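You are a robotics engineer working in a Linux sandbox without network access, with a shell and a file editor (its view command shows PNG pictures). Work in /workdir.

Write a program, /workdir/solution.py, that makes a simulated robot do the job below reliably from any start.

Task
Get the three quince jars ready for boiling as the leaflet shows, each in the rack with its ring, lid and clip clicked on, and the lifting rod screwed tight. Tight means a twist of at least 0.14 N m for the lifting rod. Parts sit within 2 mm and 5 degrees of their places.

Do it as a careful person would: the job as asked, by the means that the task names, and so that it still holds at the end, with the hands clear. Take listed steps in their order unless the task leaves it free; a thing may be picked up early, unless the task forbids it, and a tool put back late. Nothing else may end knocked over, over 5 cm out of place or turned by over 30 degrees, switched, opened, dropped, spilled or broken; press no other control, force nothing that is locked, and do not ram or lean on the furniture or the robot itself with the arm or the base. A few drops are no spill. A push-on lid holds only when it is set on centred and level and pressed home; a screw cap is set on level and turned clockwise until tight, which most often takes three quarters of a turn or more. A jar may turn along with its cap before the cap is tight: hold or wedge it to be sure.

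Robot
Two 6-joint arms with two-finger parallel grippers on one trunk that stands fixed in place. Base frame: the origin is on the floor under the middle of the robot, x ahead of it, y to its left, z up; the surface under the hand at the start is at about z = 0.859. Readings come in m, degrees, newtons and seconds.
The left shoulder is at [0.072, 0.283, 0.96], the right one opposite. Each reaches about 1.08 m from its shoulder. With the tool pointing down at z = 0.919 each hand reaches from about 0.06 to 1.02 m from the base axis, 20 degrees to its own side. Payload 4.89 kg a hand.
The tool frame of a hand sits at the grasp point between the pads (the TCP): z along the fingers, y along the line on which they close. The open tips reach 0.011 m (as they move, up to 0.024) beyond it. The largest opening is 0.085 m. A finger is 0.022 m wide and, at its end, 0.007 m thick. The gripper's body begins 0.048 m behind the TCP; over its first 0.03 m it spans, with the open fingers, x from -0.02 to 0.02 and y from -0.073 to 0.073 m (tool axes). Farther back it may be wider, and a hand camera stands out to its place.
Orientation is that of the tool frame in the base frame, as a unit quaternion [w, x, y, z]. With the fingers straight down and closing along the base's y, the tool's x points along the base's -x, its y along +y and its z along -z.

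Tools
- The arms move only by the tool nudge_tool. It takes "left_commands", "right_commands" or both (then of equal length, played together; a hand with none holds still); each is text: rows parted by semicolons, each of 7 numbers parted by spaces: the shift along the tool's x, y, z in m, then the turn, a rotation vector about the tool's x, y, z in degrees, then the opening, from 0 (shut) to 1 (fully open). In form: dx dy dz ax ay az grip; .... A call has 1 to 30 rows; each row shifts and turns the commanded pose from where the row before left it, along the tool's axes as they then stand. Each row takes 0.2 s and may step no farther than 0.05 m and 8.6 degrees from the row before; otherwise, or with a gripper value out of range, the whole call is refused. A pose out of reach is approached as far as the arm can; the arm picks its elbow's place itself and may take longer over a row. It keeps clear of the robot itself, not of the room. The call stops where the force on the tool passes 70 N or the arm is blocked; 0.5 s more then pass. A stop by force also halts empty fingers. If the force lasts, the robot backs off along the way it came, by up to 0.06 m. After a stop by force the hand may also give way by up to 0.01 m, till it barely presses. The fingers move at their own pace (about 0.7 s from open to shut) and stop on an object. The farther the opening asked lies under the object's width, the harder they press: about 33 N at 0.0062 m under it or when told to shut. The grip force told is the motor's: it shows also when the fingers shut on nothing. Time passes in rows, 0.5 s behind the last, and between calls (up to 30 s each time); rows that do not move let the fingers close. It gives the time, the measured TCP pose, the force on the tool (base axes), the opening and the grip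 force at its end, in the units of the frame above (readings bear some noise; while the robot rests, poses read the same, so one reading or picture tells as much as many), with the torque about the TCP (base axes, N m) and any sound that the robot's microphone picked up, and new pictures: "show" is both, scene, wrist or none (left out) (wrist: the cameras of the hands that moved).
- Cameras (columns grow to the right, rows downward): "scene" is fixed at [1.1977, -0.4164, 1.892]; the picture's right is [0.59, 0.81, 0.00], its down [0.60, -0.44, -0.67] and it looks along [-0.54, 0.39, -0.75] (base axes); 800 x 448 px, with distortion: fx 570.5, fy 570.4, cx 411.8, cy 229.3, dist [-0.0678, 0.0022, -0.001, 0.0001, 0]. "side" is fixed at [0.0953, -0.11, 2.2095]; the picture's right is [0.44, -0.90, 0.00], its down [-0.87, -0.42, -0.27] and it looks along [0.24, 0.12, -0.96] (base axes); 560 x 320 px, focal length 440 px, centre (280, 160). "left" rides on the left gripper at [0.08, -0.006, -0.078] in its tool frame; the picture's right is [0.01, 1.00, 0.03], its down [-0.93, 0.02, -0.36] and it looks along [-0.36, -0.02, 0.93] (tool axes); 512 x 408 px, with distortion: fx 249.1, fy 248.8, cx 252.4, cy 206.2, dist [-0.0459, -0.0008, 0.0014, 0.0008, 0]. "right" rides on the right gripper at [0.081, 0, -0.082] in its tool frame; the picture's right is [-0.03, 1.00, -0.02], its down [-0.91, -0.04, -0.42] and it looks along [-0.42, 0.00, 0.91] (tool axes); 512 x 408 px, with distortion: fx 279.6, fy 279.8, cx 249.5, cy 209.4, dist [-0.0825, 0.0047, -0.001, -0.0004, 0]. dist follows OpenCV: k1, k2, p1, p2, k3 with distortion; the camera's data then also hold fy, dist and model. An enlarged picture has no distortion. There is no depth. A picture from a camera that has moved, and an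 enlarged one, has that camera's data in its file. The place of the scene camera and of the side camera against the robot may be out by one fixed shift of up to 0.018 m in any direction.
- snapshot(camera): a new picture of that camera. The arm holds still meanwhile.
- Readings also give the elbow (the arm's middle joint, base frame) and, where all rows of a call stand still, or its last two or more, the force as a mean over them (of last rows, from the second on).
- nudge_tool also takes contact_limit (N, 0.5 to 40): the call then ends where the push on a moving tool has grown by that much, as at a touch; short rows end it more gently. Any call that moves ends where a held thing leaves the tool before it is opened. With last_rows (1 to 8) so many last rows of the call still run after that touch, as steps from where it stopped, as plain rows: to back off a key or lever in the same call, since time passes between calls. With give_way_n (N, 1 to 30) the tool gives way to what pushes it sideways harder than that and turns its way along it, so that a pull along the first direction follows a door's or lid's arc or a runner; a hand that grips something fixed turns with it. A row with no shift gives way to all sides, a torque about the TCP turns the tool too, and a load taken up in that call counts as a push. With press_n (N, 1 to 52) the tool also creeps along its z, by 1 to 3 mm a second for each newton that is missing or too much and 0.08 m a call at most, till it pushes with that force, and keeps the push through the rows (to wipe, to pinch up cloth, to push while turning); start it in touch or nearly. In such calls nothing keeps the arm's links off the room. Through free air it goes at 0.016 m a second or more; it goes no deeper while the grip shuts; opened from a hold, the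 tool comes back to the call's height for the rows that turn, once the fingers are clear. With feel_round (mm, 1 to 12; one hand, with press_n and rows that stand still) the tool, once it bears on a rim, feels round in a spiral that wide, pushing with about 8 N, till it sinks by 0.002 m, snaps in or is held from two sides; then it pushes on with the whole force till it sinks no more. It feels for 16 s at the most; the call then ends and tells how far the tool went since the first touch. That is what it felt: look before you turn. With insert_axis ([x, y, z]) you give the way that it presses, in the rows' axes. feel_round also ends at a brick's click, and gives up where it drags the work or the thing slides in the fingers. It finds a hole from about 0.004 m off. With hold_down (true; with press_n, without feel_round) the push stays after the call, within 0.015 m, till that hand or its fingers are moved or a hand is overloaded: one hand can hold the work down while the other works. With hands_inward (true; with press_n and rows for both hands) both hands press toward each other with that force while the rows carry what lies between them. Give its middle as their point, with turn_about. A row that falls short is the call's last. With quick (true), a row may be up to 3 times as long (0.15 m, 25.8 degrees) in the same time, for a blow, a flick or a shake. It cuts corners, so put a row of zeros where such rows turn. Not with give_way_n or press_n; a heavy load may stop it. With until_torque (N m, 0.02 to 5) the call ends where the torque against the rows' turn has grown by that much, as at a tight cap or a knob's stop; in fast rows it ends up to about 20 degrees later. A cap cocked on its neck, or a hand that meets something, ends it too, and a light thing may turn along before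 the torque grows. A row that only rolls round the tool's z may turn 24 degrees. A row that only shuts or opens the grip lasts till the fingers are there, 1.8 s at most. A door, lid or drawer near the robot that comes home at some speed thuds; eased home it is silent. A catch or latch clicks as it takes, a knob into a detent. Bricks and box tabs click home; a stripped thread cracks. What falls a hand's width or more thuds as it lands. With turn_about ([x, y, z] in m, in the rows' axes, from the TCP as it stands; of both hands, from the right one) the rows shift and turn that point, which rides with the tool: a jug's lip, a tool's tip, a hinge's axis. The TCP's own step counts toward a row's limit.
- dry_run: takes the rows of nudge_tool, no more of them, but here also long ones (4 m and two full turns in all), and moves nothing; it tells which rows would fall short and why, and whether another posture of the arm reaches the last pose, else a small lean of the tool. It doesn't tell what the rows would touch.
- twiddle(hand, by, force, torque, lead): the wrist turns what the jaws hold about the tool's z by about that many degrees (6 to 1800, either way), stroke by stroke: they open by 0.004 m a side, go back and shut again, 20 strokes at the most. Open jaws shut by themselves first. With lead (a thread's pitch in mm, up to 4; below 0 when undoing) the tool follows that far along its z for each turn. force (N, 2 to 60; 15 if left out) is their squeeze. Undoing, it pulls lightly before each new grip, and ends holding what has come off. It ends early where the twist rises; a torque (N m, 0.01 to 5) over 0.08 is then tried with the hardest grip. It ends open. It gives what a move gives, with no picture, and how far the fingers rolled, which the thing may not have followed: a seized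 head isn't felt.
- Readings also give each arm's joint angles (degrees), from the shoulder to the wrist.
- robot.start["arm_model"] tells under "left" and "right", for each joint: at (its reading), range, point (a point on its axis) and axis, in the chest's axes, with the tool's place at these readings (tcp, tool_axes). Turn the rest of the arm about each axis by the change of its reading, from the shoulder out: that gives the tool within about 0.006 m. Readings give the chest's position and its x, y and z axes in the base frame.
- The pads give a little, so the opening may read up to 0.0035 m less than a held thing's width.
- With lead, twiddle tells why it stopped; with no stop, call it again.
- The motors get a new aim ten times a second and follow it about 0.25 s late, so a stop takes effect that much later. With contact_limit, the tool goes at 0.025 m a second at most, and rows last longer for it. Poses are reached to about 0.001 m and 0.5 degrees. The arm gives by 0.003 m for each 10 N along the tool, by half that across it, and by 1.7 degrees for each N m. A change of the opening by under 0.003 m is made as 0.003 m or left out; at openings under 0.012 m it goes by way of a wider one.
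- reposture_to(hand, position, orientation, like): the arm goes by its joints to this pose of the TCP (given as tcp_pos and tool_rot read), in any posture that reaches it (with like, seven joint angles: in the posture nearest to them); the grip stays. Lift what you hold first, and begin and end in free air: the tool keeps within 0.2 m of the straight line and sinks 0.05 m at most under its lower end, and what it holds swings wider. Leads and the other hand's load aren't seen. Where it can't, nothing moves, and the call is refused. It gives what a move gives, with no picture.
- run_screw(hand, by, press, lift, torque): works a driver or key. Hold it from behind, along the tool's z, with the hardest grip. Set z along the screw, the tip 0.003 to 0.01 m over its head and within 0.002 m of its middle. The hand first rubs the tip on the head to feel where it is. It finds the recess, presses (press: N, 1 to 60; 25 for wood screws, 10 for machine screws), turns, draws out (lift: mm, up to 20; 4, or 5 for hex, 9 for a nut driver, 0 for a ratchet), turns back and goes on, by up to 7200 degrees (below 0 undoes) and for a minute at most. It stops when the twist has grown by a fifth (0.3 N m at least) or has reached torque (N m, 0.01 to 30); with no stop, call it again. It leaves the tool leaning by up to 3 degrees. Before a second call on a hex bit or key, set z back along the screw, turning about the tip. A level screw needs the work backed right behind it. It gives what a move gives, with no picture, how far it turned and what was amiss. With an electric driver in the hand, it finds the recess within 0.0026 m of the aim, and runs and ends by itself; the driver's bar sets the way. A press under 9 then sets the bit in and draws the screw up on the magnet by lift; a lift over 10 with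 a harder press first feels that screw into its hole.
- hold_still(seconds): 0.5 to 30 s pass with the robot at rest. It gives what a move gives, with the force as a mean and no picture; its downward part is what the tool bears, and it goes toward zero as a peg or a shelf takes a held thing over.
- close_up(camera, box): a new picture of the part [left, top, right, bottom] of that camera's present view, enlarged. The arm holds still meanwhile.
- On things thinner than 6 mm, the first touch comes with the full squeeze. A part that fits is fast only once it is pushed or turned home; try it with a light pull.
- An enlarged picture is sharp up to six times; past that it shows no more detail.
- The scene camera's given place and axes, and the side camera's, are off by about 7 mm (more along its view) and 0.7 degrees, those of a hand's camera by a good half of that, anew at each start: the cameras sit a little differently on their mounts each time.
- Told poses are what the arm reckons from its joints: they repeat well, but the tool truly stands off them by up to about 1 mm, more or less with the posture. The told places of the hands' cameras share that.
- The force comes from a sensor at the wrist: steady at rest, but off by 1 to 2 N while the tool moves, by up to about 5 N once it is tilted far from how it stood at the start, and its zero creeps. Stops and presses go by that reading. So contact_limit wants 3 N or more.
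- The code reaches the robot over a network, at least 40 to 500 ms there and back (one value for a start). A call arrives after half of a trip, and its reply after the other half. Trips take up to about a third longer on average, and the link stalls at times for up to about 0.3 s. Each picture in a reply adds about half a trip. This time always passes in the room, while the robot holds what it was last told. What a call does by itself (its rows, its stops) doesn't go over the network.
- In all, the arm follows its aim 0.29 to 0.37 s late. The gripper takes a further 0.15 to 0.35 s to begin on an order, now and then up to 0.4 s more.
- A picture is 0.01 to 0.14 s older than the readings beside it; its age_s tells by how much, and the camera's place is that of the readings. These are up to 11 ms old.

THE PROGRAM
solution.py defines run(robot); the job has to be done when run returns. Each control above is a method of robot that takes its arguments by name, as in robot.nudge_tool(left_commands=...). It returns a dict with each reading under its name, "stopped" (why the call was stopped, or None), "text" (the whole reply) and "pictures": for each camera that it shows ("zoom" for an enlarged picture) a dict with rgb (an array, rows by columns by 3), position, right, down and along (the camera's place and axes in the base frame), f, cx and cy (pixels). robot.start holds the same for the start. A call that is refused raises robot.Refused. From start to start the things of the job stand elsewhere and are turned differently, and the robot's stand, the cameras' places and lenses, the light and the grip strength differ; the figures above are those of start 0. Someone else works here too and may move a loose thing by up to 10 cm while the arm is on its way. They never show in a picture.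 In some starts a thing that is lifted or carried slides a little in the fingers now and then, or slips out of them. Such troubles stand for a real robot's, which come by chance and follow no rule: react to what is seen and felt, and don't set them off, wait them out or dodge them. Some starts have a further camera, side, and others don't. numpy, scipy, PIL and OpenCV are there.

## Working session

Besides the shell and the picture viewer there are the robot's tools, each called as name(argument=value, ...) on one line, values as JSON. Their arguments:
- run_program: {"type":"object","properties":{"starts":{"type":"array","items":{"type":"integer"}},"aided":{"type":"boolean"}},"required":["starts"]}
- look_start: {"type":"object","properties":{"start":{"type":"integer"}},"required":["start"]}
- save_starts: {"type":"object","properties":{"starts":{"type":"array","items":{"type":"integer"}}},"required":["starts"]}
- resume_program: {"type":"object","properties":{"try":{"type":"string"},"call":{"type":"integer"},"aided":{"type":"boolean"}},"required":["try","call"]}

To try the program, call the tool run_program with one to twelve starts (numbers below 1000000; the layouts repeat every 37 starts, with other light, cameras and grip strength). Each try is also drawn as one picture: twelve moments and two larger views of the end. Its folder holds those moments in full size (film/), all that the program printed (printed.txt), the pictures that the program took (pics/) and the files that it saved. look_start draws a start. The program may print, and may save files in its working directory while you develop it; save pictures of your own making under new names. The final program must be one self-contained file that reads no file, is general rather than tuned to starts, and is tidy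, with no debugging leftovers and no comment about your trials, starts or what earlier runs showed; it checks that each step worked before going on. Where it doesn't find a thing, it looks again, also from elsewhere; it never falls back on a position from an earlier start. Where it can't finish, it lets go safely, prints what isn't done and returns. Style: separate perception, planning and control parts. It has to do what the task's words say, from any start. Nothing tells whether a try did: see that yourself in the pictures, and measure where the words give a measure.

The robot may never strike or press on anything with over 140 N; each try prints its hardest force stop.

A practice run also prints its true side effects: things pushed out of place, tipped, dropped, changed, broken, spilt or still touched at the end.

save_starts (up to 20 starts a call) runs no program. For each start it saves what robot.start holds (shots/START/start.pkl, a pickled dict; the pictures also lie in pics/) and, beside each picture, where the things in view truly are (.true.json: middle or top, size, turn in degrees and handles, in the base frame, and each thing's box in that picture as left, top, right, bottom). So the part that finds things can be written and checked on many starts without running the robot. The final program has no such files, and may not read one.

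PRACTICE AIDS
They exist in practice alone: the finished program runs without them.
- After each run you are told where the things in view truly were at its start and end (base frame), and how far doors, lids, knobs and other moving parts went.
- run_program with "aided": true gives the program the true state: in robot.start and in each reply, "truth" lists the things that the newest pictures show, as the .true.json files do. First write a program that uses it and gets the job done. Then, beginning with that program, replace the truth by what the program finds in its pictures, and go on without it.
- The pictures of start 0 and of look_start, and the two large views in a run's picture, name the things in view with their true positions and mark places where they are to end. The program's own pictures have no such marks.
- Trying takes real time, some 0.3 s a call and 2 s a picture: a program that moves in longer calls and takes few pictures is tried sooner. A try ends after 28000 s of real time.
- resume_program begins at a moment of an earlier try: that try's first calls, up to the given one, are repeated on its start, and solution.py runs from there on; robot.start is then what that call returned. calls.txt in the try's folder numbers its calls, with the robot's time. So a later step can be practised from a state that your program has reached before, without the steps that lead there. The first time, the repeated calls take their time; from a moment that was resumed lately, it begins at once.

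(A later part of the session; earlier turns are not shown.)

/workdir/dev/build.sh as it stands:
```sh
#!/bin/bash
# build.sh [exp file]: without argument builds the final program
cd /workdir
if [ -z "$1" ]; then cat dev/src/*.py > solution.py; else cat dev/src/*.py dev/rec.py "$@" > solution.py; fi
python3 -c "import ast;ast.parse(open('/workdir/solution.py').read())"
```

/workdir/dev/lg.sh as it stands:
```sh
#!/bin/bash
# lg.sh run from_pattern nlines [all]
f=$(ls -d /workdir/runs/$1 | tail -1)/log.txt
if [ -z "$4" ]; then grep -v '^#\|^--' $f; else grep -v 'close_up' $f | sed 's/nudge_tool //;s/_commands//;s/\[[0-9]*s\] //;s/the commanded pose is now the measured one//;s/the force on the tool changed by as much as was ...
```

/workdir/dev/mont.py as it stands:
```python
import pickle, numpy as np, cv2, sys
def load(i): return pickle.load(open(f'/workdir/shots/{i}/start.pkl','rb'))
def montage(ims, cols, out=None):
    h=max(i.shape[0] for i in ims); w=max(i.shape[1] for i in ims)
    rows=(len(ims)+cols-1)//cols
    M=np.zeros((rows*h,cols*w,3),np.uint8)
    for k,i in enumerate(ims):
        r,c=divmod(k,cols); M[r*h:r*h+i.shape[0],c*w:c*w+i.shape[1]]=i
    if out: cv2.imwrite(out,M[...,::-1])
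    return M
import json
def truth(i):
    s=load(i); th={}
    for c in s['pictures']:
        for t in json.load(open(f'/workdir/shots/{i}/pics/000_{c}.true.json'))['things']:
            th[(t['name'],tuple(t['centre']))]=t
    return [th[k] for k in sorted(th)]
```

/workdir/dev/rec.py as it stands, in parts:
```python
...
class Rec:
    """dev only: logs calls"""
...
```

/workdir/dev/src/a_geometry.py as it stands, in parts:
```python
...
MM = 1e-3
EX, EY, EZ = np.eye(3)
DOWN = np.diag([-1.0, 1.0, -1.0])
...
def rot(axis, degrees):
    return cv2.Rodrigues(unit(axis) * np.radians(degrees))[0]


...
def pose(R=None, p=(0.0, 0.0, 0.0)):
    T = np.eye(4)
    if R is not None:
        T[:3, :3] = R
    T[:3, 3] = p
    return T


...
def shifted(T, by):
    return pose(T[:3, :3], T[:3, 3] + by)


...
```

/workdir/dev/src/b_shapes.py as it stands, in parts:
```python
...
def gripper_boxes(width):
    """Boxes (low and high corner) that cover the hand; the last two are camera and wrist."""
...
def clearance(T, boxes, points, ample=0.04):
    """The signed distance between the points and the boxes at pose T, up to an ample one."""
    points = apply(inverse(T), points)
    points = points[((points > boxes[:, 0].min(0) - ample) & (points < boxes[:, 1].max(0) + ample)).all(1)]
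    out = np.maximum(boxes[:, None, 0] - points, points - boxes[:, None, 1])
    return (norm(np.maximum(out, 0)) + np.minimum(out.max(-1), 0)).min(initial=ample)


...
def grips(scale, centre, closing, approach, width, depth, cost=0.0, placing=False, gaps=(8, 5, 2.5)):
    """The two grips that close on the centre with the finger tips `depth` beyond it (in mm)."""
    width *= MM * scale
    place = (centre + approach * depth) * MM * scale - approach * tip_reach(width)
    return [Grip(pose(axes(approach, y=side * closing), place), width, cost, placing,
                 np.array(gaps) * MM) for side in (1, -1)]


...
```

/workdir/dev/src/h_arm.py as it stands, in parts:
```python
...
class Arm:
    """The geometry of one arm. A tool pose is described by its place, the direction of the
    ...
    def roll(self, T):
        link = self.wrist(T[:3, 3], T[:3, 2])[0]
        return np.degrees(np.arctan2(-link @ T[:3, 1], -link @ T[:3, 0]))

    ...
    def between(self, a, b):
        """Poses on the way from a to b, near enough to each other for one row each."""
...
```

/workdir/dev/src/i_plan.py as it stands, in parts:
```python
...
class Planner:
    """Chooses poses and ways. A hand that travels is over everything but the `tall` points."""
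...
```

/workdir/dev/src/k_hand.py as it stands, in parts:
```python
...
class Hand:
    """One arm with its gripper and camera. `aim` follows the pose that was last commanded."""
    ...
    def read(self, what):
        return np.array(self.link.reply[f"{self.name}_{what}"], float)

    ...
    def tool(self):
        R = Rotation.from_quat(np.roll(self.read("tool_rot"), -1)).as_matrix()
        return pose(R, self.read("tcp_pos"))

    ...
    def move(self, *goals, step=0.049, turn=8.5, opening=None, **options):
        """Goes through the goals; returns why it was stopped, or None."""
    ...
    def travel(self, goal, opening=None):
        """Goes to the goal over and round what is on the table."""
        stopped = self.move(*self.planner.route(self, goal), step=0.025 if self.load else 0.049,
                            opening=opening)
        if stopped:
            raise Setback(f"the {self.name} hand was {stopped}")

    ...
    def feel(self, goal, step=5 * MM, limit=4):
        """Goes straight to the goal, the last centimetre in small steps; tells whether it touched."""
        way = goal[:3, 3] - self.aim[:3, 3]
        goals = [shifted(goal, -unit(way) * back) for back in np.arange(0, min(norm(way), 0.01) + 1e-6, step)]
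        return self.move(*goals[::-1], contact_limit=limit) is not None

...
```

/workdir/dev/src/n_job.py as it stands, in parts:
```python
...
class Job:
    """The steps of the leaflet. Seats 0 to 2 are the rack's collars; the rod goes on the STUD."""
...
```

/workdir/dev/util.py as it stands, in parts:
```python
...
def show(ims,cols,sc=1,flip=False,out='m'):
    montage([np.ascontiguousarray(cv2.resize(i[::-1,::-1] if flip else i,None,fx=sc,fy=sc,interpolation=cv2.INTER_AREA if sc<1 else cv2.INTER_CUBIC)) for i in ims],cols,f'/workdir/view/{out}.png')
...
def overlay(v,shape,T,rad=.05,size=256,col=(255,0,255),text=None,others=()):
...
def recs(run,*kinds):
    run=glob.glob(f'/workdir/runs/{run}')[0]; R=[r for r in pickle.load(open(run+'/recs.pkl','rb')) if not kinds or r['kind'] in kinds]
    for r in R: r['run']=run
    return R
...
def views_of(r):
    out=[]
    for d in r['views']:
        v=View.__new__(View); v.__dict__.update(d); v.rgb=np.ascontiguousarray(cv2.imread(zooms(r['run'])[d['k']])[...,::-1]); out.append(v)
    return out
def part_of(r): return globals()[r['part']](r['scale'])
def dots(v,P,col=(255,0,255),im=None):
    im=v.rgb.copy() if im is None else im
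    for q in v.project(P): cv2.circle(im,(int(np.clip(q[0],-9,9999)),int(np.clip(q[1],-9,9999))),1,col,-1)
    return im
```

```bash
cd /workdir; W=150 dev/lg.sh 018_start26 '== ring' 75 | grep -v 'confirm'
```

```text
== ring 0 call 300 cpu 45
== inspect right ring [0.7762,-0.1167,0.8812]
== seen ring score 0.82 [0.72,0.75,0.8,0.82,0.66] col 1.00 tilt 1 yaw -63 ERR [-0.2,-0.5,-0.1] true tilt 0 yaw 28
== grip cost 0.0 placing True w 11 open 15 lean 0 roll 14 room 4.0
== relay
== held score 0.79 [0.75,0.7] d [0.3,-0.1,-0.0] [0.8,-1.4,0.4] tilt 2 yaw 6 ERR [0.4,-1.1,-0.1] true tilt 1 yaw 96
== held score 0.77 [0.82,0.56] d [0.2,-0.6,-0.3] [-4.0,-0.9,-1.0] tilt 4 yaw 7 ERR [0.4,-1.4,1.1] true tilt 3 yaw 96
== lowered,high by 2.5
== inspect left ring [0.6618,0.0939,0.9329]
== seen ring score 0.76 [0.72,0.75,0.73,0.57,0.71] col 1.00 tilt 2 yaw 6 ERR [-0.7,-0.6,-0.1] true tilt 0 yaw 96
== grip cost 0.0 placing True w 11 open 15 lean 0 roll 111 room 6.4
== held score 0.80 [0.72,0.79] d [0.2,0.5,0.5] [-0.4,-0.4,1.1] tilt 0 yaw 5 ERR [0.5,-0.9,-0.1] true tilt 1 yaw 95
== held score 0.78 [0.71,0.78] d [-0.2,-0.2,0.0] [-0.2,0.3,0.3] tilt 0 yaw 6 ERR [-0.1,-0.7,-0.3] true tilt 1 yaw 96
== lowered,high by 0.4
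== SEATED ring True free 0.74 [-0.4,-0.3,0.3] 2deg col 0.79 | place tilt 0 yaw 6 ERR [0.6,-0.8,-0.8] true tilt 0 yaw 97
== ring 2 call 380 cpu 73
== inspect right ring [0.7843,-0.2039,0.8813]
== seen ring score 0.83 [0.7,0.78,0.8,0.83,0.67] col 1.00 tilt 2 yaw -64 ERR [0.1,-0.9,0.1] true tilt 0 yaw 26
== grip cost 0.0 placing True w 11 open 15 lean 0 roll 18 room 4.3
== relay
== held score 0.79 [0.76,0.7] d [0.5,-0.0,-0.3] [1.0,-1.8,-0.7] tilt 2 yaw 7 ERR [-0.3,-1.0,0.4] true tilt 1 yaw 98
== held score 0.77 [0.72,0.72] d [-0.4,-0.3,-0.0] [-0.2,-0.1,0.5] tilt 0 yaw 5 ERR [-0.2,-0.4,0.2] true tilt 3 yaw 97
== lowered,high by 1.9
== inspect left ring [0.6617,0.0939,0.933]
== seen ring score 0.74 [0.69,0.68,0.7,0.63,0.7] col 1.00 tilt 1 yaw 6 ERR [0.0,-1.1,-0.7] true tilt 0 yaw 97
== grip cost 0.0 placing True w 11 open 15 lean 0 roll 111 room 5.2
== held score 0.77 [0.67,0.79] d [0.2,-0.1,0.0] [-0.4,-0.8,-2.2] tilt 1 yaw 8 ERR [0.3,-0.1,-0.8] true tilt 2 yaw 97
== held score 0.82 [0.76,0.79] d [-0.0,0.3,0.0] [-0.1,-0.2,0.3] tilt 1 yaw 6 ERR [-0.3,-0.8,-0.0] true tilt 2 yaw 95
== lowered,high by 0.5
== SEATED ring True free 0.76 [0.1,-0.2,-0.0] 1deg col 1.00 | place tilt 0 yaw 6 ERR [0.1,-0.3,-0.7] true tilt 0 yaw 95
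== ring 1 call 458 cpu 97
== inspect right ring [0.7654,-0.0302,0.8814]
== seen ring score 0.84 [0.76,0.79,0.82,0.83,0.65] col 1.00 tilt 1 yaw -68 ERR [-0.3,-0.9,-0.0] true tilt 0 yaw 22
== grip cost 0.0 placing True w 11 open 15 lean 0 roll 2 room 3.7
== held score 0.78 [0.82,0.57] d [0.2,-0.5,-0.8] [-2.4,-0.6,0.6] tilt 3 yaw 5 ERR [0.4,-0.7,0.7] true tilt 1 yaw 95
== held score 0.77 [0.72,0.72] d [-0.0,1.0,0.2] [4.1,0.9,0.1] tilt 4 yaw 6 ERR [0.2,-0.5,0.2] true tilt 2 yaw 96
== lowered,high by 1.6
== SEATED ring True free 0.71 [1.1,-0.3,1.3] 3deg col 0.69 | place tilt 0 yaw 6 ERR [-0.3,-1.1,-1.2] true tilt 0 yaw 96
== lid 0 call 499 cpu 108
== inspect right lid [0.5867,-0.1079,0.877]
== seen lid score 0.71 [0.6,0.66,0.76,0.59,0.59] col 1.00 tilt 0 yaw 135 ERR [-0.2,-1.0,-0.9] true tilt 0 yaw -17
== grip cost 0.0 placing True w 54 open 70 lean 0 roll -3 room 9.8
== relay
== held score 0.71 [0.7,0.57] d [-0.6,-0.3,0.3] [-0.3,-0.0,-0.0] tilt 0 yaw 151 ERR [0.2,-0.6,-1.1] true tilt 0 yaw -1
== held score 0.67 [0.67,0.51] d [0.2,-0.1,0.1] [-0.0,0.1,0.3] tilt 0 yaw 151 ERR [0.6,-1.3,-0.6] true tilt 0 yaw -1
== lowered,high by -0.4
== inspect left lid [0.6623,0.0879,0.9417]
== seen lid score 0.71 [0.66,0.62,0.69,0.65,0.61] col 1.00 tilt 1 yaw -0 ERR [-0.6,-0.8,-0.4] true tilt 0 yaw -1
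== grip cost 0.0 placing True w 54 open 70 lean 0 roll 3 room 10.9
== held score 0.67 [0.61,0.61] d [-0.1,-0.5,0.5] [0.4,0.2,0.0] tilt 0 yaw 6 ERR [-0.2,-0.3,-0.8] true tilt 1 yaw 5
== held score 0.65 [0.61,0.54] d [-0.0,-0.0,-0.1] [-0.4,-0.4,-0.0] tilt 1 yaw 6 ERR [0.5,-0.8,-0.2] true tilt 0 yaw 5
== lowered,high by -0.1
== SEATED lid True free 0.72 [0.0,0.2,-0.1] 0deg col 1.00 | place tilt 0 yaw 6 ERR [0.2,-0.9,-0.6] true tilt 0 yaw 5
== lid 2 call 577 cpu 130
== inspect left lid [0.6421,0.3974,0.9329]
== nothing there
== inspect left lid [0.651,0.4898,0.932]
== nothing there
== inspect right lid [0.6389,-0.0334,0.8767]
== seen lid score 0.69 [0.59,0.66,0.76,0.6,0.54] col 1.00 tilt 1 yaw -135 ERR [0.3,-0.5,-1.1] true tilt 0 yaw 96
== grip cost 0.0 placing True w 54 open 70 lean 0 roll 7 room 9.6
== relay
== held score 0.70 [0.69,0.57] d [0.2,-0.6,0.4] [-0.6,-0.1,0.7] tilt 0 yaw -135 ERR [-0.2,-0.5,-1.3] true tilt 0 yaw 97
== held score 0.69 [0.7,0.52] d [-0.5,0.2,-0.1] [0.0,-0.1,-0.1] tilt 0 yaw -134 ERR [0.2,-0.4,-1.1] true tilt 0 yaw 98
== lowered,high by -0.4
== inspect left lid [0.6624,0.0881,0.9415]
== seen lid score 0.72 [0.66,0.59,0.72,0.66,0.62] col 1.00 tilt 1 yaw 90 ERR [0.1,-0.5,-0.6] true tilt 0 yaw 98
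```

```bash
cd /workdir && W=150 dev/lg.sh 018_start26 '== lid 2' 34 | grep -v 'confirm' | tail -19; W=130 dev/lg.sh 018_start26 'inspect left lid .0.6623' 22 all | tail -14
```

```text
== inspect left lid [0.6624,0.0881,0.9415]
== seen lid score 0.72 [0.66,0.59,0.72,0.66,0.62] col 1.00 tilt 1 yaw 90 ERR [0.1,-0.5,-0.6] true tilt 0 yaw 98
== grip cost 0.0 placing True w 54 open 70 lean 0 roll -12 room 12.3
== held score 0.69 [0.64,0.58] d [0.5,-1.2,0.0] [1.0,0.4,0.0] tilt 1 yaw 106 ERR [0.1,-0.4,-0.2] true tilt 1 yaw 113
== held score 0.69 [0.64,0.59] d [-0.1,0.1,0.3] [-0.7,-0.0,-0.0] tilt 1 yaw 106 ERR [0.2,-1.1,-0.6] true tilt 1 yaw 113
== lowered,high by 2.5
== SEATED lid False free 0.75 [-0.7,0.3,2.4] 0deg col 1.00 | place tilt 0 yaw 106 ERR [0.8,-1.4,-3.2] true tilt 0 yaw 113
!! SETBACK the lid does not sit right
== lid 2 call 669 cpu 151
== inspect left lid [0.7578,0.0986,0.9418]
== seen lid score 0.74 [0.72,0.66,0.69,0.61,0.66] col 1.00 tilt 1 yaw -0 ERR [-0.1,-0.8,-0.7] true tilt 0 yaw 113
== grip cost 0.0 placing True w 54 open 70 lean 0 roll -0 room 13.4
== held score 0.68 [0.63,0.58] d [-0.1,-1.0,0.1] [0.8,0.0,0.0] tilt 1 yaw 1 ERR [0.0,-0.2,-0.8] true tilt 1 yaw 114
== held score 0.68 [0.63,0.59] d [-0.3,-0.1,-0.1] [-0.0,0.1,0.0] tilt 1 yaw 1 ERR [-0.1,-0.2,-0.8] true tilt 1 yaw 114
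== lowered,high by 2.5
== SEATED lid False free 0.74 [-0.2,0.7,2.4] 1deg col 1.00 | place tilt 0 yaw 1 ERR [0.6,-1.3,-3.1] true tilt 0 yaw 114
!! SETBACK the lid does not sit right
== lid 2 call 712 cpu 160
== inspect left lid [0.7576,0.0987,0.9419]
== grip cost 0.0 placing True w 54 open 70 lean 0 roll 3 room 10.9
#546 t=1123.7 {'left': 13} p=[0.6618,0.0888,0.9977] F=[-0.2,-0.1,0.5] M=[0.01,-0.03,-0.01] w=0.0701 ff=0.2
#547 t=1125.1 {'left': 1,'contact_limit': 4} p=[0.6616,0.0887,0.9979] F=[0.0,-0.3,0.6] M=[0.05,-0.02,-0.01] w=0.0701 ff=0.0
== confirm [-0.2,-0.1,0.0]
#549 t=1128.0 {'left': 3,'contact_limit': 4} p=[0.6618,0.0884,0.9701] F=[0.4,0.0,0.4] M=[0.0,0.06,0.0] w=0.0701 ff=0.0
#550 t=1130.4 {'left': 6,'contact_limit': 4} p=[0.6616,0.0887,0.957] F=[-0.2,-0.3,0.9] M=[0.04,-0.03,0.02] w=0.0701 ff=0.0
#551 t=1133.1 {'left': 1} p=[0.6616,0.0886,0.9571] F=[0.1,-0.4,0.9] M=[0.06,0.0,0.01] w=0.0547 ff=32.5
#552 t=1135.2 {'left': 5} p=[0.6616,0.0885,1.008] F=[0.1,-0.3,-0.5] M=[0.05,0.01,-0.03] w=0.0547 ff=32.2
-- placing left 0.2342 0
#553 t=1138.1 {'left': 8} p=[0.7004,0.1766,1.0082] F=[-0.1,0.1,-0.2] M=[-0.02,-0.04,-0.02] w=0.0547 ff=33.0
#554 t=1142.3 {'right': 15} p=[0.6538,0.0105,1.1575] F=[-0.9,1.6,1.0] M=[-0.3,-0.08,-0.11] w=0.0851 ff=0.1
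-- rack 555 [-0.3,0.5,-0.1]
-- rack 556 [-0.8,0.5,-0.4]
== held score 0.67 [0.61,0.61] d [-0.1,-0.5,0.5] [0.4,0.2,0.0] tilt 0 yaw 6 ERR [-0.2,-0.3,-0.8] true tilt 1 yaw 5
```

```bash
cd /workdir && python3 - <<'E'
import sys; sys.path.insert(0,'dev')
from util import *
R=[r for r in recs('018_start26','held','seated','inspect') if r['part']=='lid' and r['n']<660]
ims=[]
for r in R:
    V=views_of(r); p=part_of(r)
    ims.append(overlay(V[-1],p.shape,r['T'],.045,256,None)[::-1,::-1]); print(r['kind'],r['n'],end='; ')
show(ims[:15],5)
E
```

```text
inspect 510; held 523; held 530; inspect 545; held 558; held 565; seated 577; inspect 601; held 616; held 623; inspect 640; held 653; 
```

View /workdir/view/m.png

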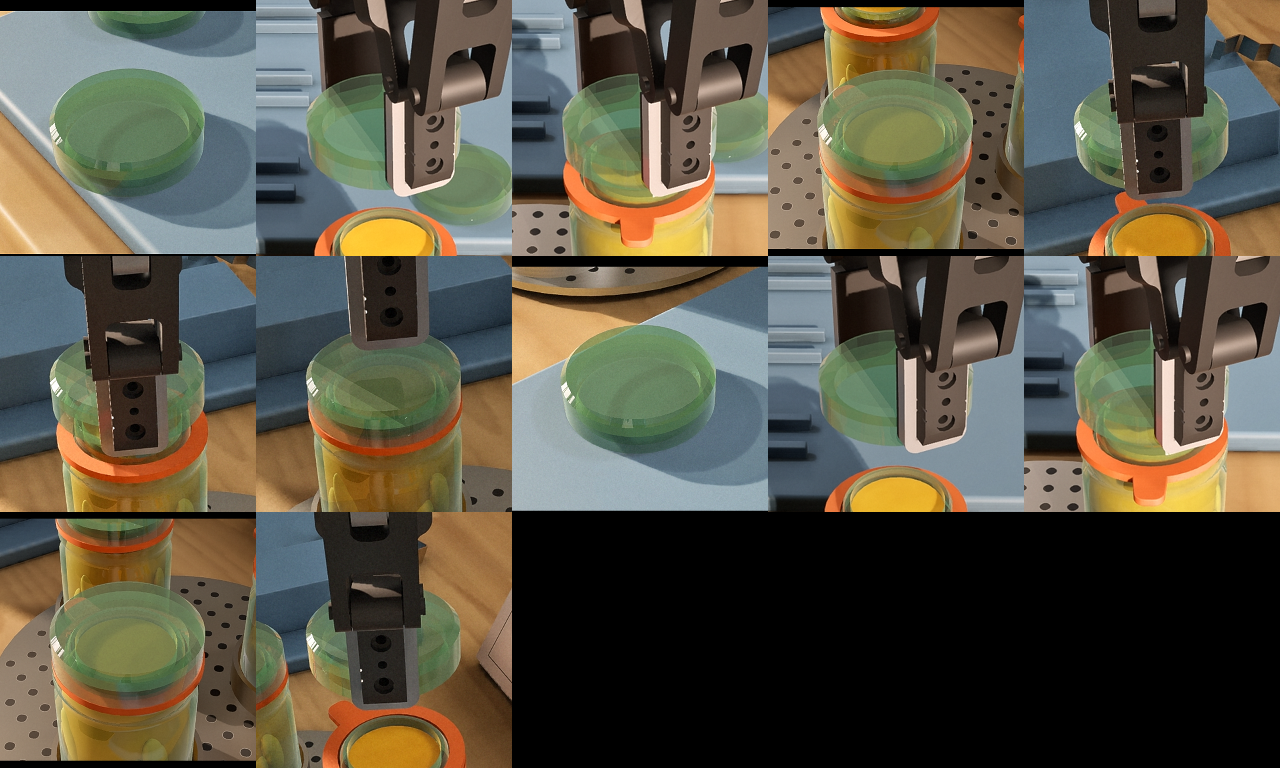

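```bash
cd /workdir && python3 - <<'E'
import sys; sys.path.insert(0,'dev')
from util import *
R=[r for r in recs('018_start26','held','seated','spot') if 645<r['n']<672]
ims=[]
for r in R:
    for v in views_of(r): ims.append(v.rgb); print(r['kind'],v.n,end='; ')
show(ims[:12],4,.62,True)
E
W=140 dev/lg.sh 018_start26 '#643' 9 all
```

```text
spot 650; spot 651; held 652; held 653; spot 657; spot 658; held 659; held 660; spot 666; spot 667; seated 668; seated 669; 
```

View /workdir/view/m.png

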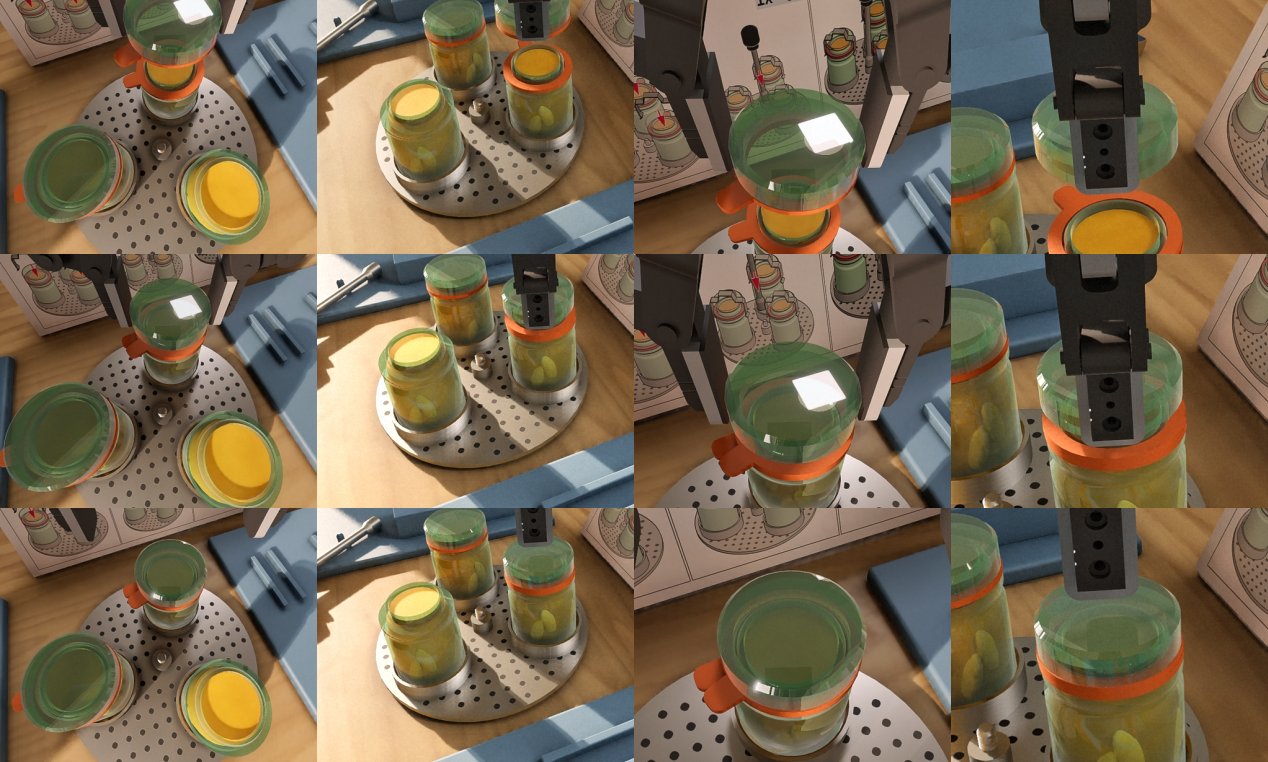

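```bash
cd /workdir && cat > dev/t_grip.py <<'E'
import sys; sys.path.insert(0,'/workdir/dev')
from util import *
class FH:
    def __init__(s,name,n=0):
        st=load(n); s.name=name; s.arm=Arm(st['arm_model'][name],np.array(st['chest position'])); s.side=1 if name=='left' else -1; s.load=None; s.width=.085
    boxes=Hand.boxes
def setup(run,n=None):
    R=recs(run); S=[r for r in R if r['kind']=='sighting' and (n is None or r['n']<=n)][-1]; st=[r for r in R if r['kind']=='state' and r['n']<=S['n']][-1]
    P=Planner(); P.table=S['table']; P.tall=st['tall']; return S,st,P,part_of(S)
E
python3 - <<'E'
import sys; sys.path.insert(0,'/workdir/dev')
from t_grip import *
ims=[]
for run,h in (('018_start25','right'),('018_start15','left')):
    S,st,P,part=setup(run); H=FH(h)
    for g in part.grips[:5 if h=='right' else 2]:
        goal=S['T']@g.T; b=gripper_boxes(g.width+2*g.gaps[-1])
        print(run,'roll %.0f'%H.arm.roll(goal),'obs %.1f tall %.1f'%(clearance(shifted(goal,EZ*.004),b,S['obstacles'])/MM,clearance(goal,b,P.tall)/MM))
    V=views_of(S)
    for v in (V[1],V[3]): ims.append(dots(v,P.tall,(255,255,0),dots(v,S['obstacles'][S['obstacles'][:,2]>P.table+.014])))
R=[r for r in recs('018_start26','held') if r['part']=='lid' and r['n']>680]
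ims+=[views_of(r)[0].rgb for r in R[0:4:2]]
show(ims,3,.8,True)
E
```

```text
018_start25 roll -179 obs 3.6 tall 40.0
018_start25 roll 177 obs 3.6 tall 40.0
018_start25 roll -175 obs 3.6 tall 40.0
018_start25 roll 173 obs 3.6 tall 40.0
018_start25 roll -171 obs 3.6 tall 40.0
018_start15 roll -151 obs 5.0 tall 0.0
018_start15 roll 29 obs 5.0 tall 0.4
```

View /workdir/view/m.png

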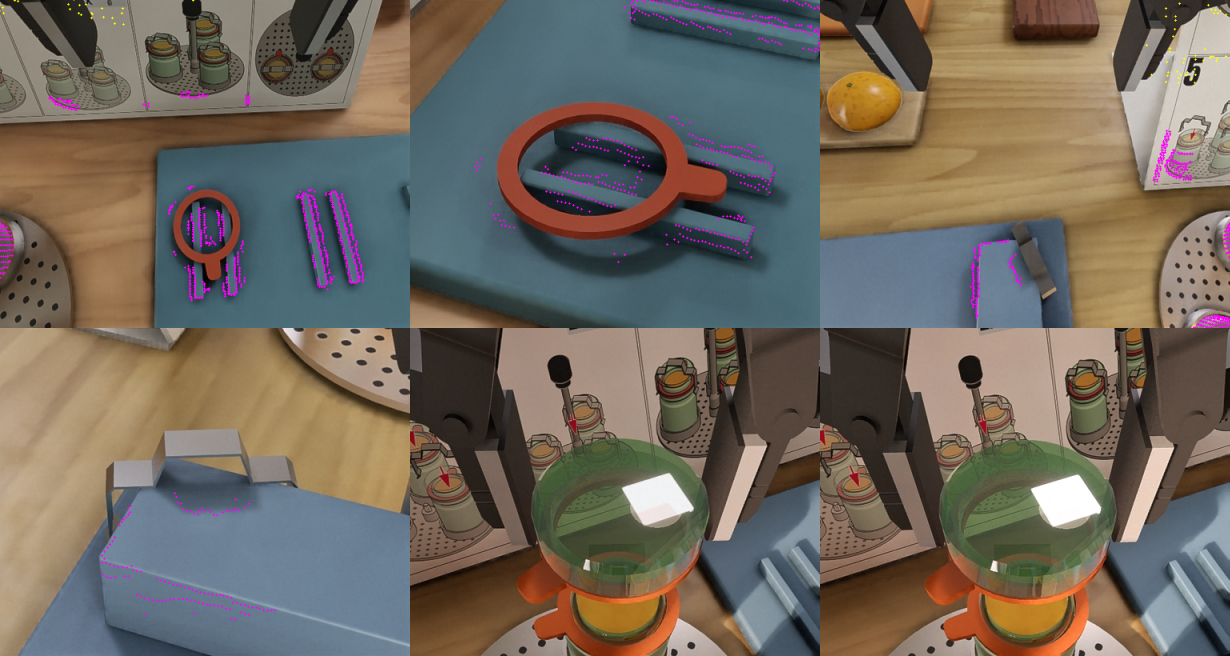

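```bash
cd /workdir && W=150 dev/lg.sh 018_start33 '== rod' 30;  W=230 dev/lg.sh 018_start33 '== rod' 400 all | grep -B1 -A12 lowered | sed "s/{'hand.*0.28}//;s/the commanded pose now.*//"; grep -c '== relay' runs/018_start33/log.txt
```

```text
== rod 3 call 943 cpu 199
== inspect left rod [0.5249,0.296,0.8712]
== seen rod score 0.71 [0.6,0.55,0.7,0.75,0.63] col 1.00 tilt 82 yaw -17 ERR [0.1,0.1,-0.6] true tilt 82 yaw 108
== grip cost 2.2 placing False w 9 open 25 lean 8 roll -20 room 8.4
== confirm [0.4,0.0,0.0]
== handover [0.7029,0.293,1.0545] [0.0,-0.9654,-0.2606] False
== held score 0.75 [0.69,0.69,0.69,0.62] d [0.2,-0.7,-0.8] [0.1,-0.5,-0.1] tilt 90 yaw -90 ERR [0.3,0.4,0.7] true tilt 90 yaw 90
== handover [0.7029,-0.107,1.0451] [0.0,0.7085,-0.7057] True
== held score 0.58 [0.57,0.3,0.48,0.59] d [0.7,0.0,0.2] [0.0,0.4,-0.0] tilt 44 yaw -51 ERR [0.5,-0.3,0.2] true tilt 45 yaw 116
== held score 0.68 [0.59,0.69] d [0.0,-0.8,0.4] [0.3,-0.7,0.0] tilt 1 yaw 76 ERR [-1.0,-0.4,-0.2] true tilt 0 yaw -116
== held score 0.76 [0.66,0.75] d [-0.6,0.5,0.6] [-0.4,0.1,-0.0] tilt 0 yaw 76 ERR [0.6,0.2,-0.9] true tilt 0 yaw -116
== lowered,high by 7.4
#1017 t=1620.4 {'left': 13,'contact_limit': 4} p=[0.7028,0.0942,1.0192] F=[-0.9,-1.5,-1.0] M=[0.09,0.01,0.02] w=0.0291 ff=40.0 STOP: stopped in row 9 (left hand): touch; 
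== lowered,high by 7.4
#1018 t=1625.4 {'left': 22} p=[0.7023,0.0938,1.0187] F=[-0.9,2.8,-3.8] M=[-0.18,-0.06,0.01] w=0.0291 ff=39.8
#1019 t=1627.0 {'left': 11,'contact_limit': 3} p=[0.7019,0.094,1.0187] F=[-0.3,1.9,-1.6] M=[-0.03,0.03,0.01] w=0.0291 ff=39.5 STOP: stopped in row 5 (left hand): touch; 
#1020 t=1628.3 {'left': 1} p=[0.7024,0.0927,1.0188] F=[0.0,0.8,-0.8] M=[-0.12,0.01,0.01] w=0.046 ff=0.0
#1021 t=1629.2 {'left': 1} p=[0.7032,0.0922,1.018] F=[0.0,0.4,0.0] M=[-0.07,0.01,0.03] w=0.046 ff=0.1
#1022 t=1692.2 twiddle  p=[0.7026,0.0943,1.0151] F=[-0.3,0.0,-0.7] M=[0.01,-0.04,0.01] w=0.0439 ff=0.2 | fingers rolled: 880.0 / strokes: 6
#1023 t=1758.5 twiddle  p=[0.7028,0.0946,1.0132] F=[-0.5,-0.2,-0.7] M=[0.02,-0.05,0.01] w=0.0439 ff=0.1 | fingers rolled: 900.0 / strokes: 6
#1024 t=1795.5 twiddle  p=[0.7028,0.0943,1.0124] F=[0.2,0.2,-0.7] M=[-0.03,0.04,0.01] w=0.0439 ff=0.1 STOP: the twist at the wrist rose to the torque asked for | fingers rolle
#1025 t=1799.4 {'left': 13} p=[0.419,0.4192,1.2179] F=[0.7,-0.1,-0.8] M=[0.01,0.11,0.02] w=0.0848 ff=0.1
#1026 t=1803.1 {'right': 15} p=[0.4215,-0.421,1.2186] F=[-0.4,-1.1,-0.6] M=[0.18,-0.04,-0.01] w=0.0853 ff=0.1
2
```

```bash
cd /workdir
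cat > dev/exp10.py <<'E'
def run(robot):
    job=Job(Rec(robot)); h=job.hands[1]
    for r in (100,172,173.5,174.5):
        st=h.move(*h.arm.between(h.aim,h.arm.pose(h.aim[:3,3],-EZ,r)))
        print(r,st,round(h.arm.roll(h.tool),1),job.link.reply['right_joint angles'][-1])
    h.travel(pose(rot(EY,25)@DOWN,[.47,-.1,1.0]),0)
    print(h.feel(shifted(h.aim,-EZ*.15)),h.tool[:3,3])
    for f in (10,20):
        h.move(*[h.aim]*5,press_n=f,insert_axis=[float(x) for x in -h.aim[2,:3]]); print(h.tool[:3,3],h.read('force'))
    h.move(shifted(h.aim,EZ*.05))
E
dev/build.sh dev/exp10.py; python3 -c "
import sys; sys.path.insert(0,'dev')
from mont import *
print([(t['name'],t['centre']) for t in truth(26) if 'board' in t['name']]); print(load(26)['right_tcp_pos'])"; sed -i 's/\[.47,-.1,1.0\]/[.69,-.16,1.0]/' dev/exp10.py;  dev/build.sh dev/exp10.py
```

```text
[('bottling rack left board', [0.667, 0.399, 0.881]), ('bottling rack right board', [0.709, -0.122, 0.87])]
[0.6277, -0.2593, 1.1314]
```

run_program(starts=[26], aided=true)

```text
start 26: the program ran to its end; ended at 30 s after 9 calls; force stops 0; side effects: none; picture: runs/019_start26/film.png
truly, at the start (base frame, m): bottling rack middle [0.707, 0.122, 0.875], turned 6.0 degrees; bottling jar middle [0.574, 0.363, 0.909], turned -66.0 degrees; rubber ring middle [0.765, -0.03, 0.881], turned 22.0 degrees; glass lid middle [0.638, -0.032, 0.879], turned 97.0 degrees; bottling jar middle [0.652, 0.491, 0.909], turned 128.0 degrees; rubber ring middle [0.776, -0.116, 0.881], turned 28.0 degrees; glass lid middle [0.586, -0.107, 0.879], turned -17.0 degrees; bottling jar middle [0.643, 0.398, 0.909], turned -153.0 degrees; rubber ring middle [0.784, -0.203, 0.881], turned 26.0 degrees;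 glass lid middle [0.613, -0.261, 0.879], turned 58.0 degrees; spring clip middle [0.729, 0.56, 0.873], turned -109.0 degrees; spring clip middle [0.582, 0.469, 0.878], turned 23.0 degrees; spring clip middle [0.824, 0.381, 0.875], turned 128.0 degrees; lifting rod middle [0.563, 0.274, 0.878], turned -136.0 degrees; bottling rack right board middle [0.709, -0.122, 0.87], turned -84.0 degrees; bottling rack left board middle [0.667, 0.399, 0.881], turned -87.0 degrees
truly, at the end (base frame, m): bottling rack middle [0.707, 0.122, 0.875], turned 6.0 degrees; bottling jar middle [0.574, 0.363, 0.909], turned -66.0 degrees; rubber ring middle [0.765, -0.03, 0.881], turned 22.0 degrees; glass lid middle [0.638, -0.032, 0.879], turned 97.0 degrees; bottling jar middle [0.652, 0.491, 0.909], turned 128.0 degrees; rubber ring middle [0.776, -0.116, 0.881], turned 28.0 degrees; glass lid middle [0.586, -0.107, 0.879], turned -17.0 degrees; bottling jar middle [0.643, 0.398, 0.909], turned -153.0 degrees; rubber ring middle [0.784, -0.203, 0.881], turned 26.0 degrees; glass lid middle [0.613, -0.261, 0.879], turned 58.0 degrees; spring clip middle [0.729, 0.56, 0.873], turned -109.0 degrees; spring clip middle [0.582, 0.469, 0.878], turned 23.0 degrees; spring clip middle [0.824, 0.381, 0.875], turned 128.0 degrees; lifting rod middle [0.563, 0.274, 0.878], turned -136.0 degrees; bottling rack right board middle [0.709, -0.122, 0.87], turned -84.0 degrees; hazelnut cup middle [0.915, -0.311, 0.898], turned -113.0 degrees
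100 None 100.2 -100.2
172 None 172.2 -172.1
173.5 None 173.7 -173.6
174.5 None 174.6 -174.6
True [ 0.6899 -0.1596  0.8979]
[ 0.6899 -0.1596  0.8978] [ 0.  -0.1 10.3]
[ 0.6899 -0.1596  0.8978] [-1.9 -1.  19.9]
```

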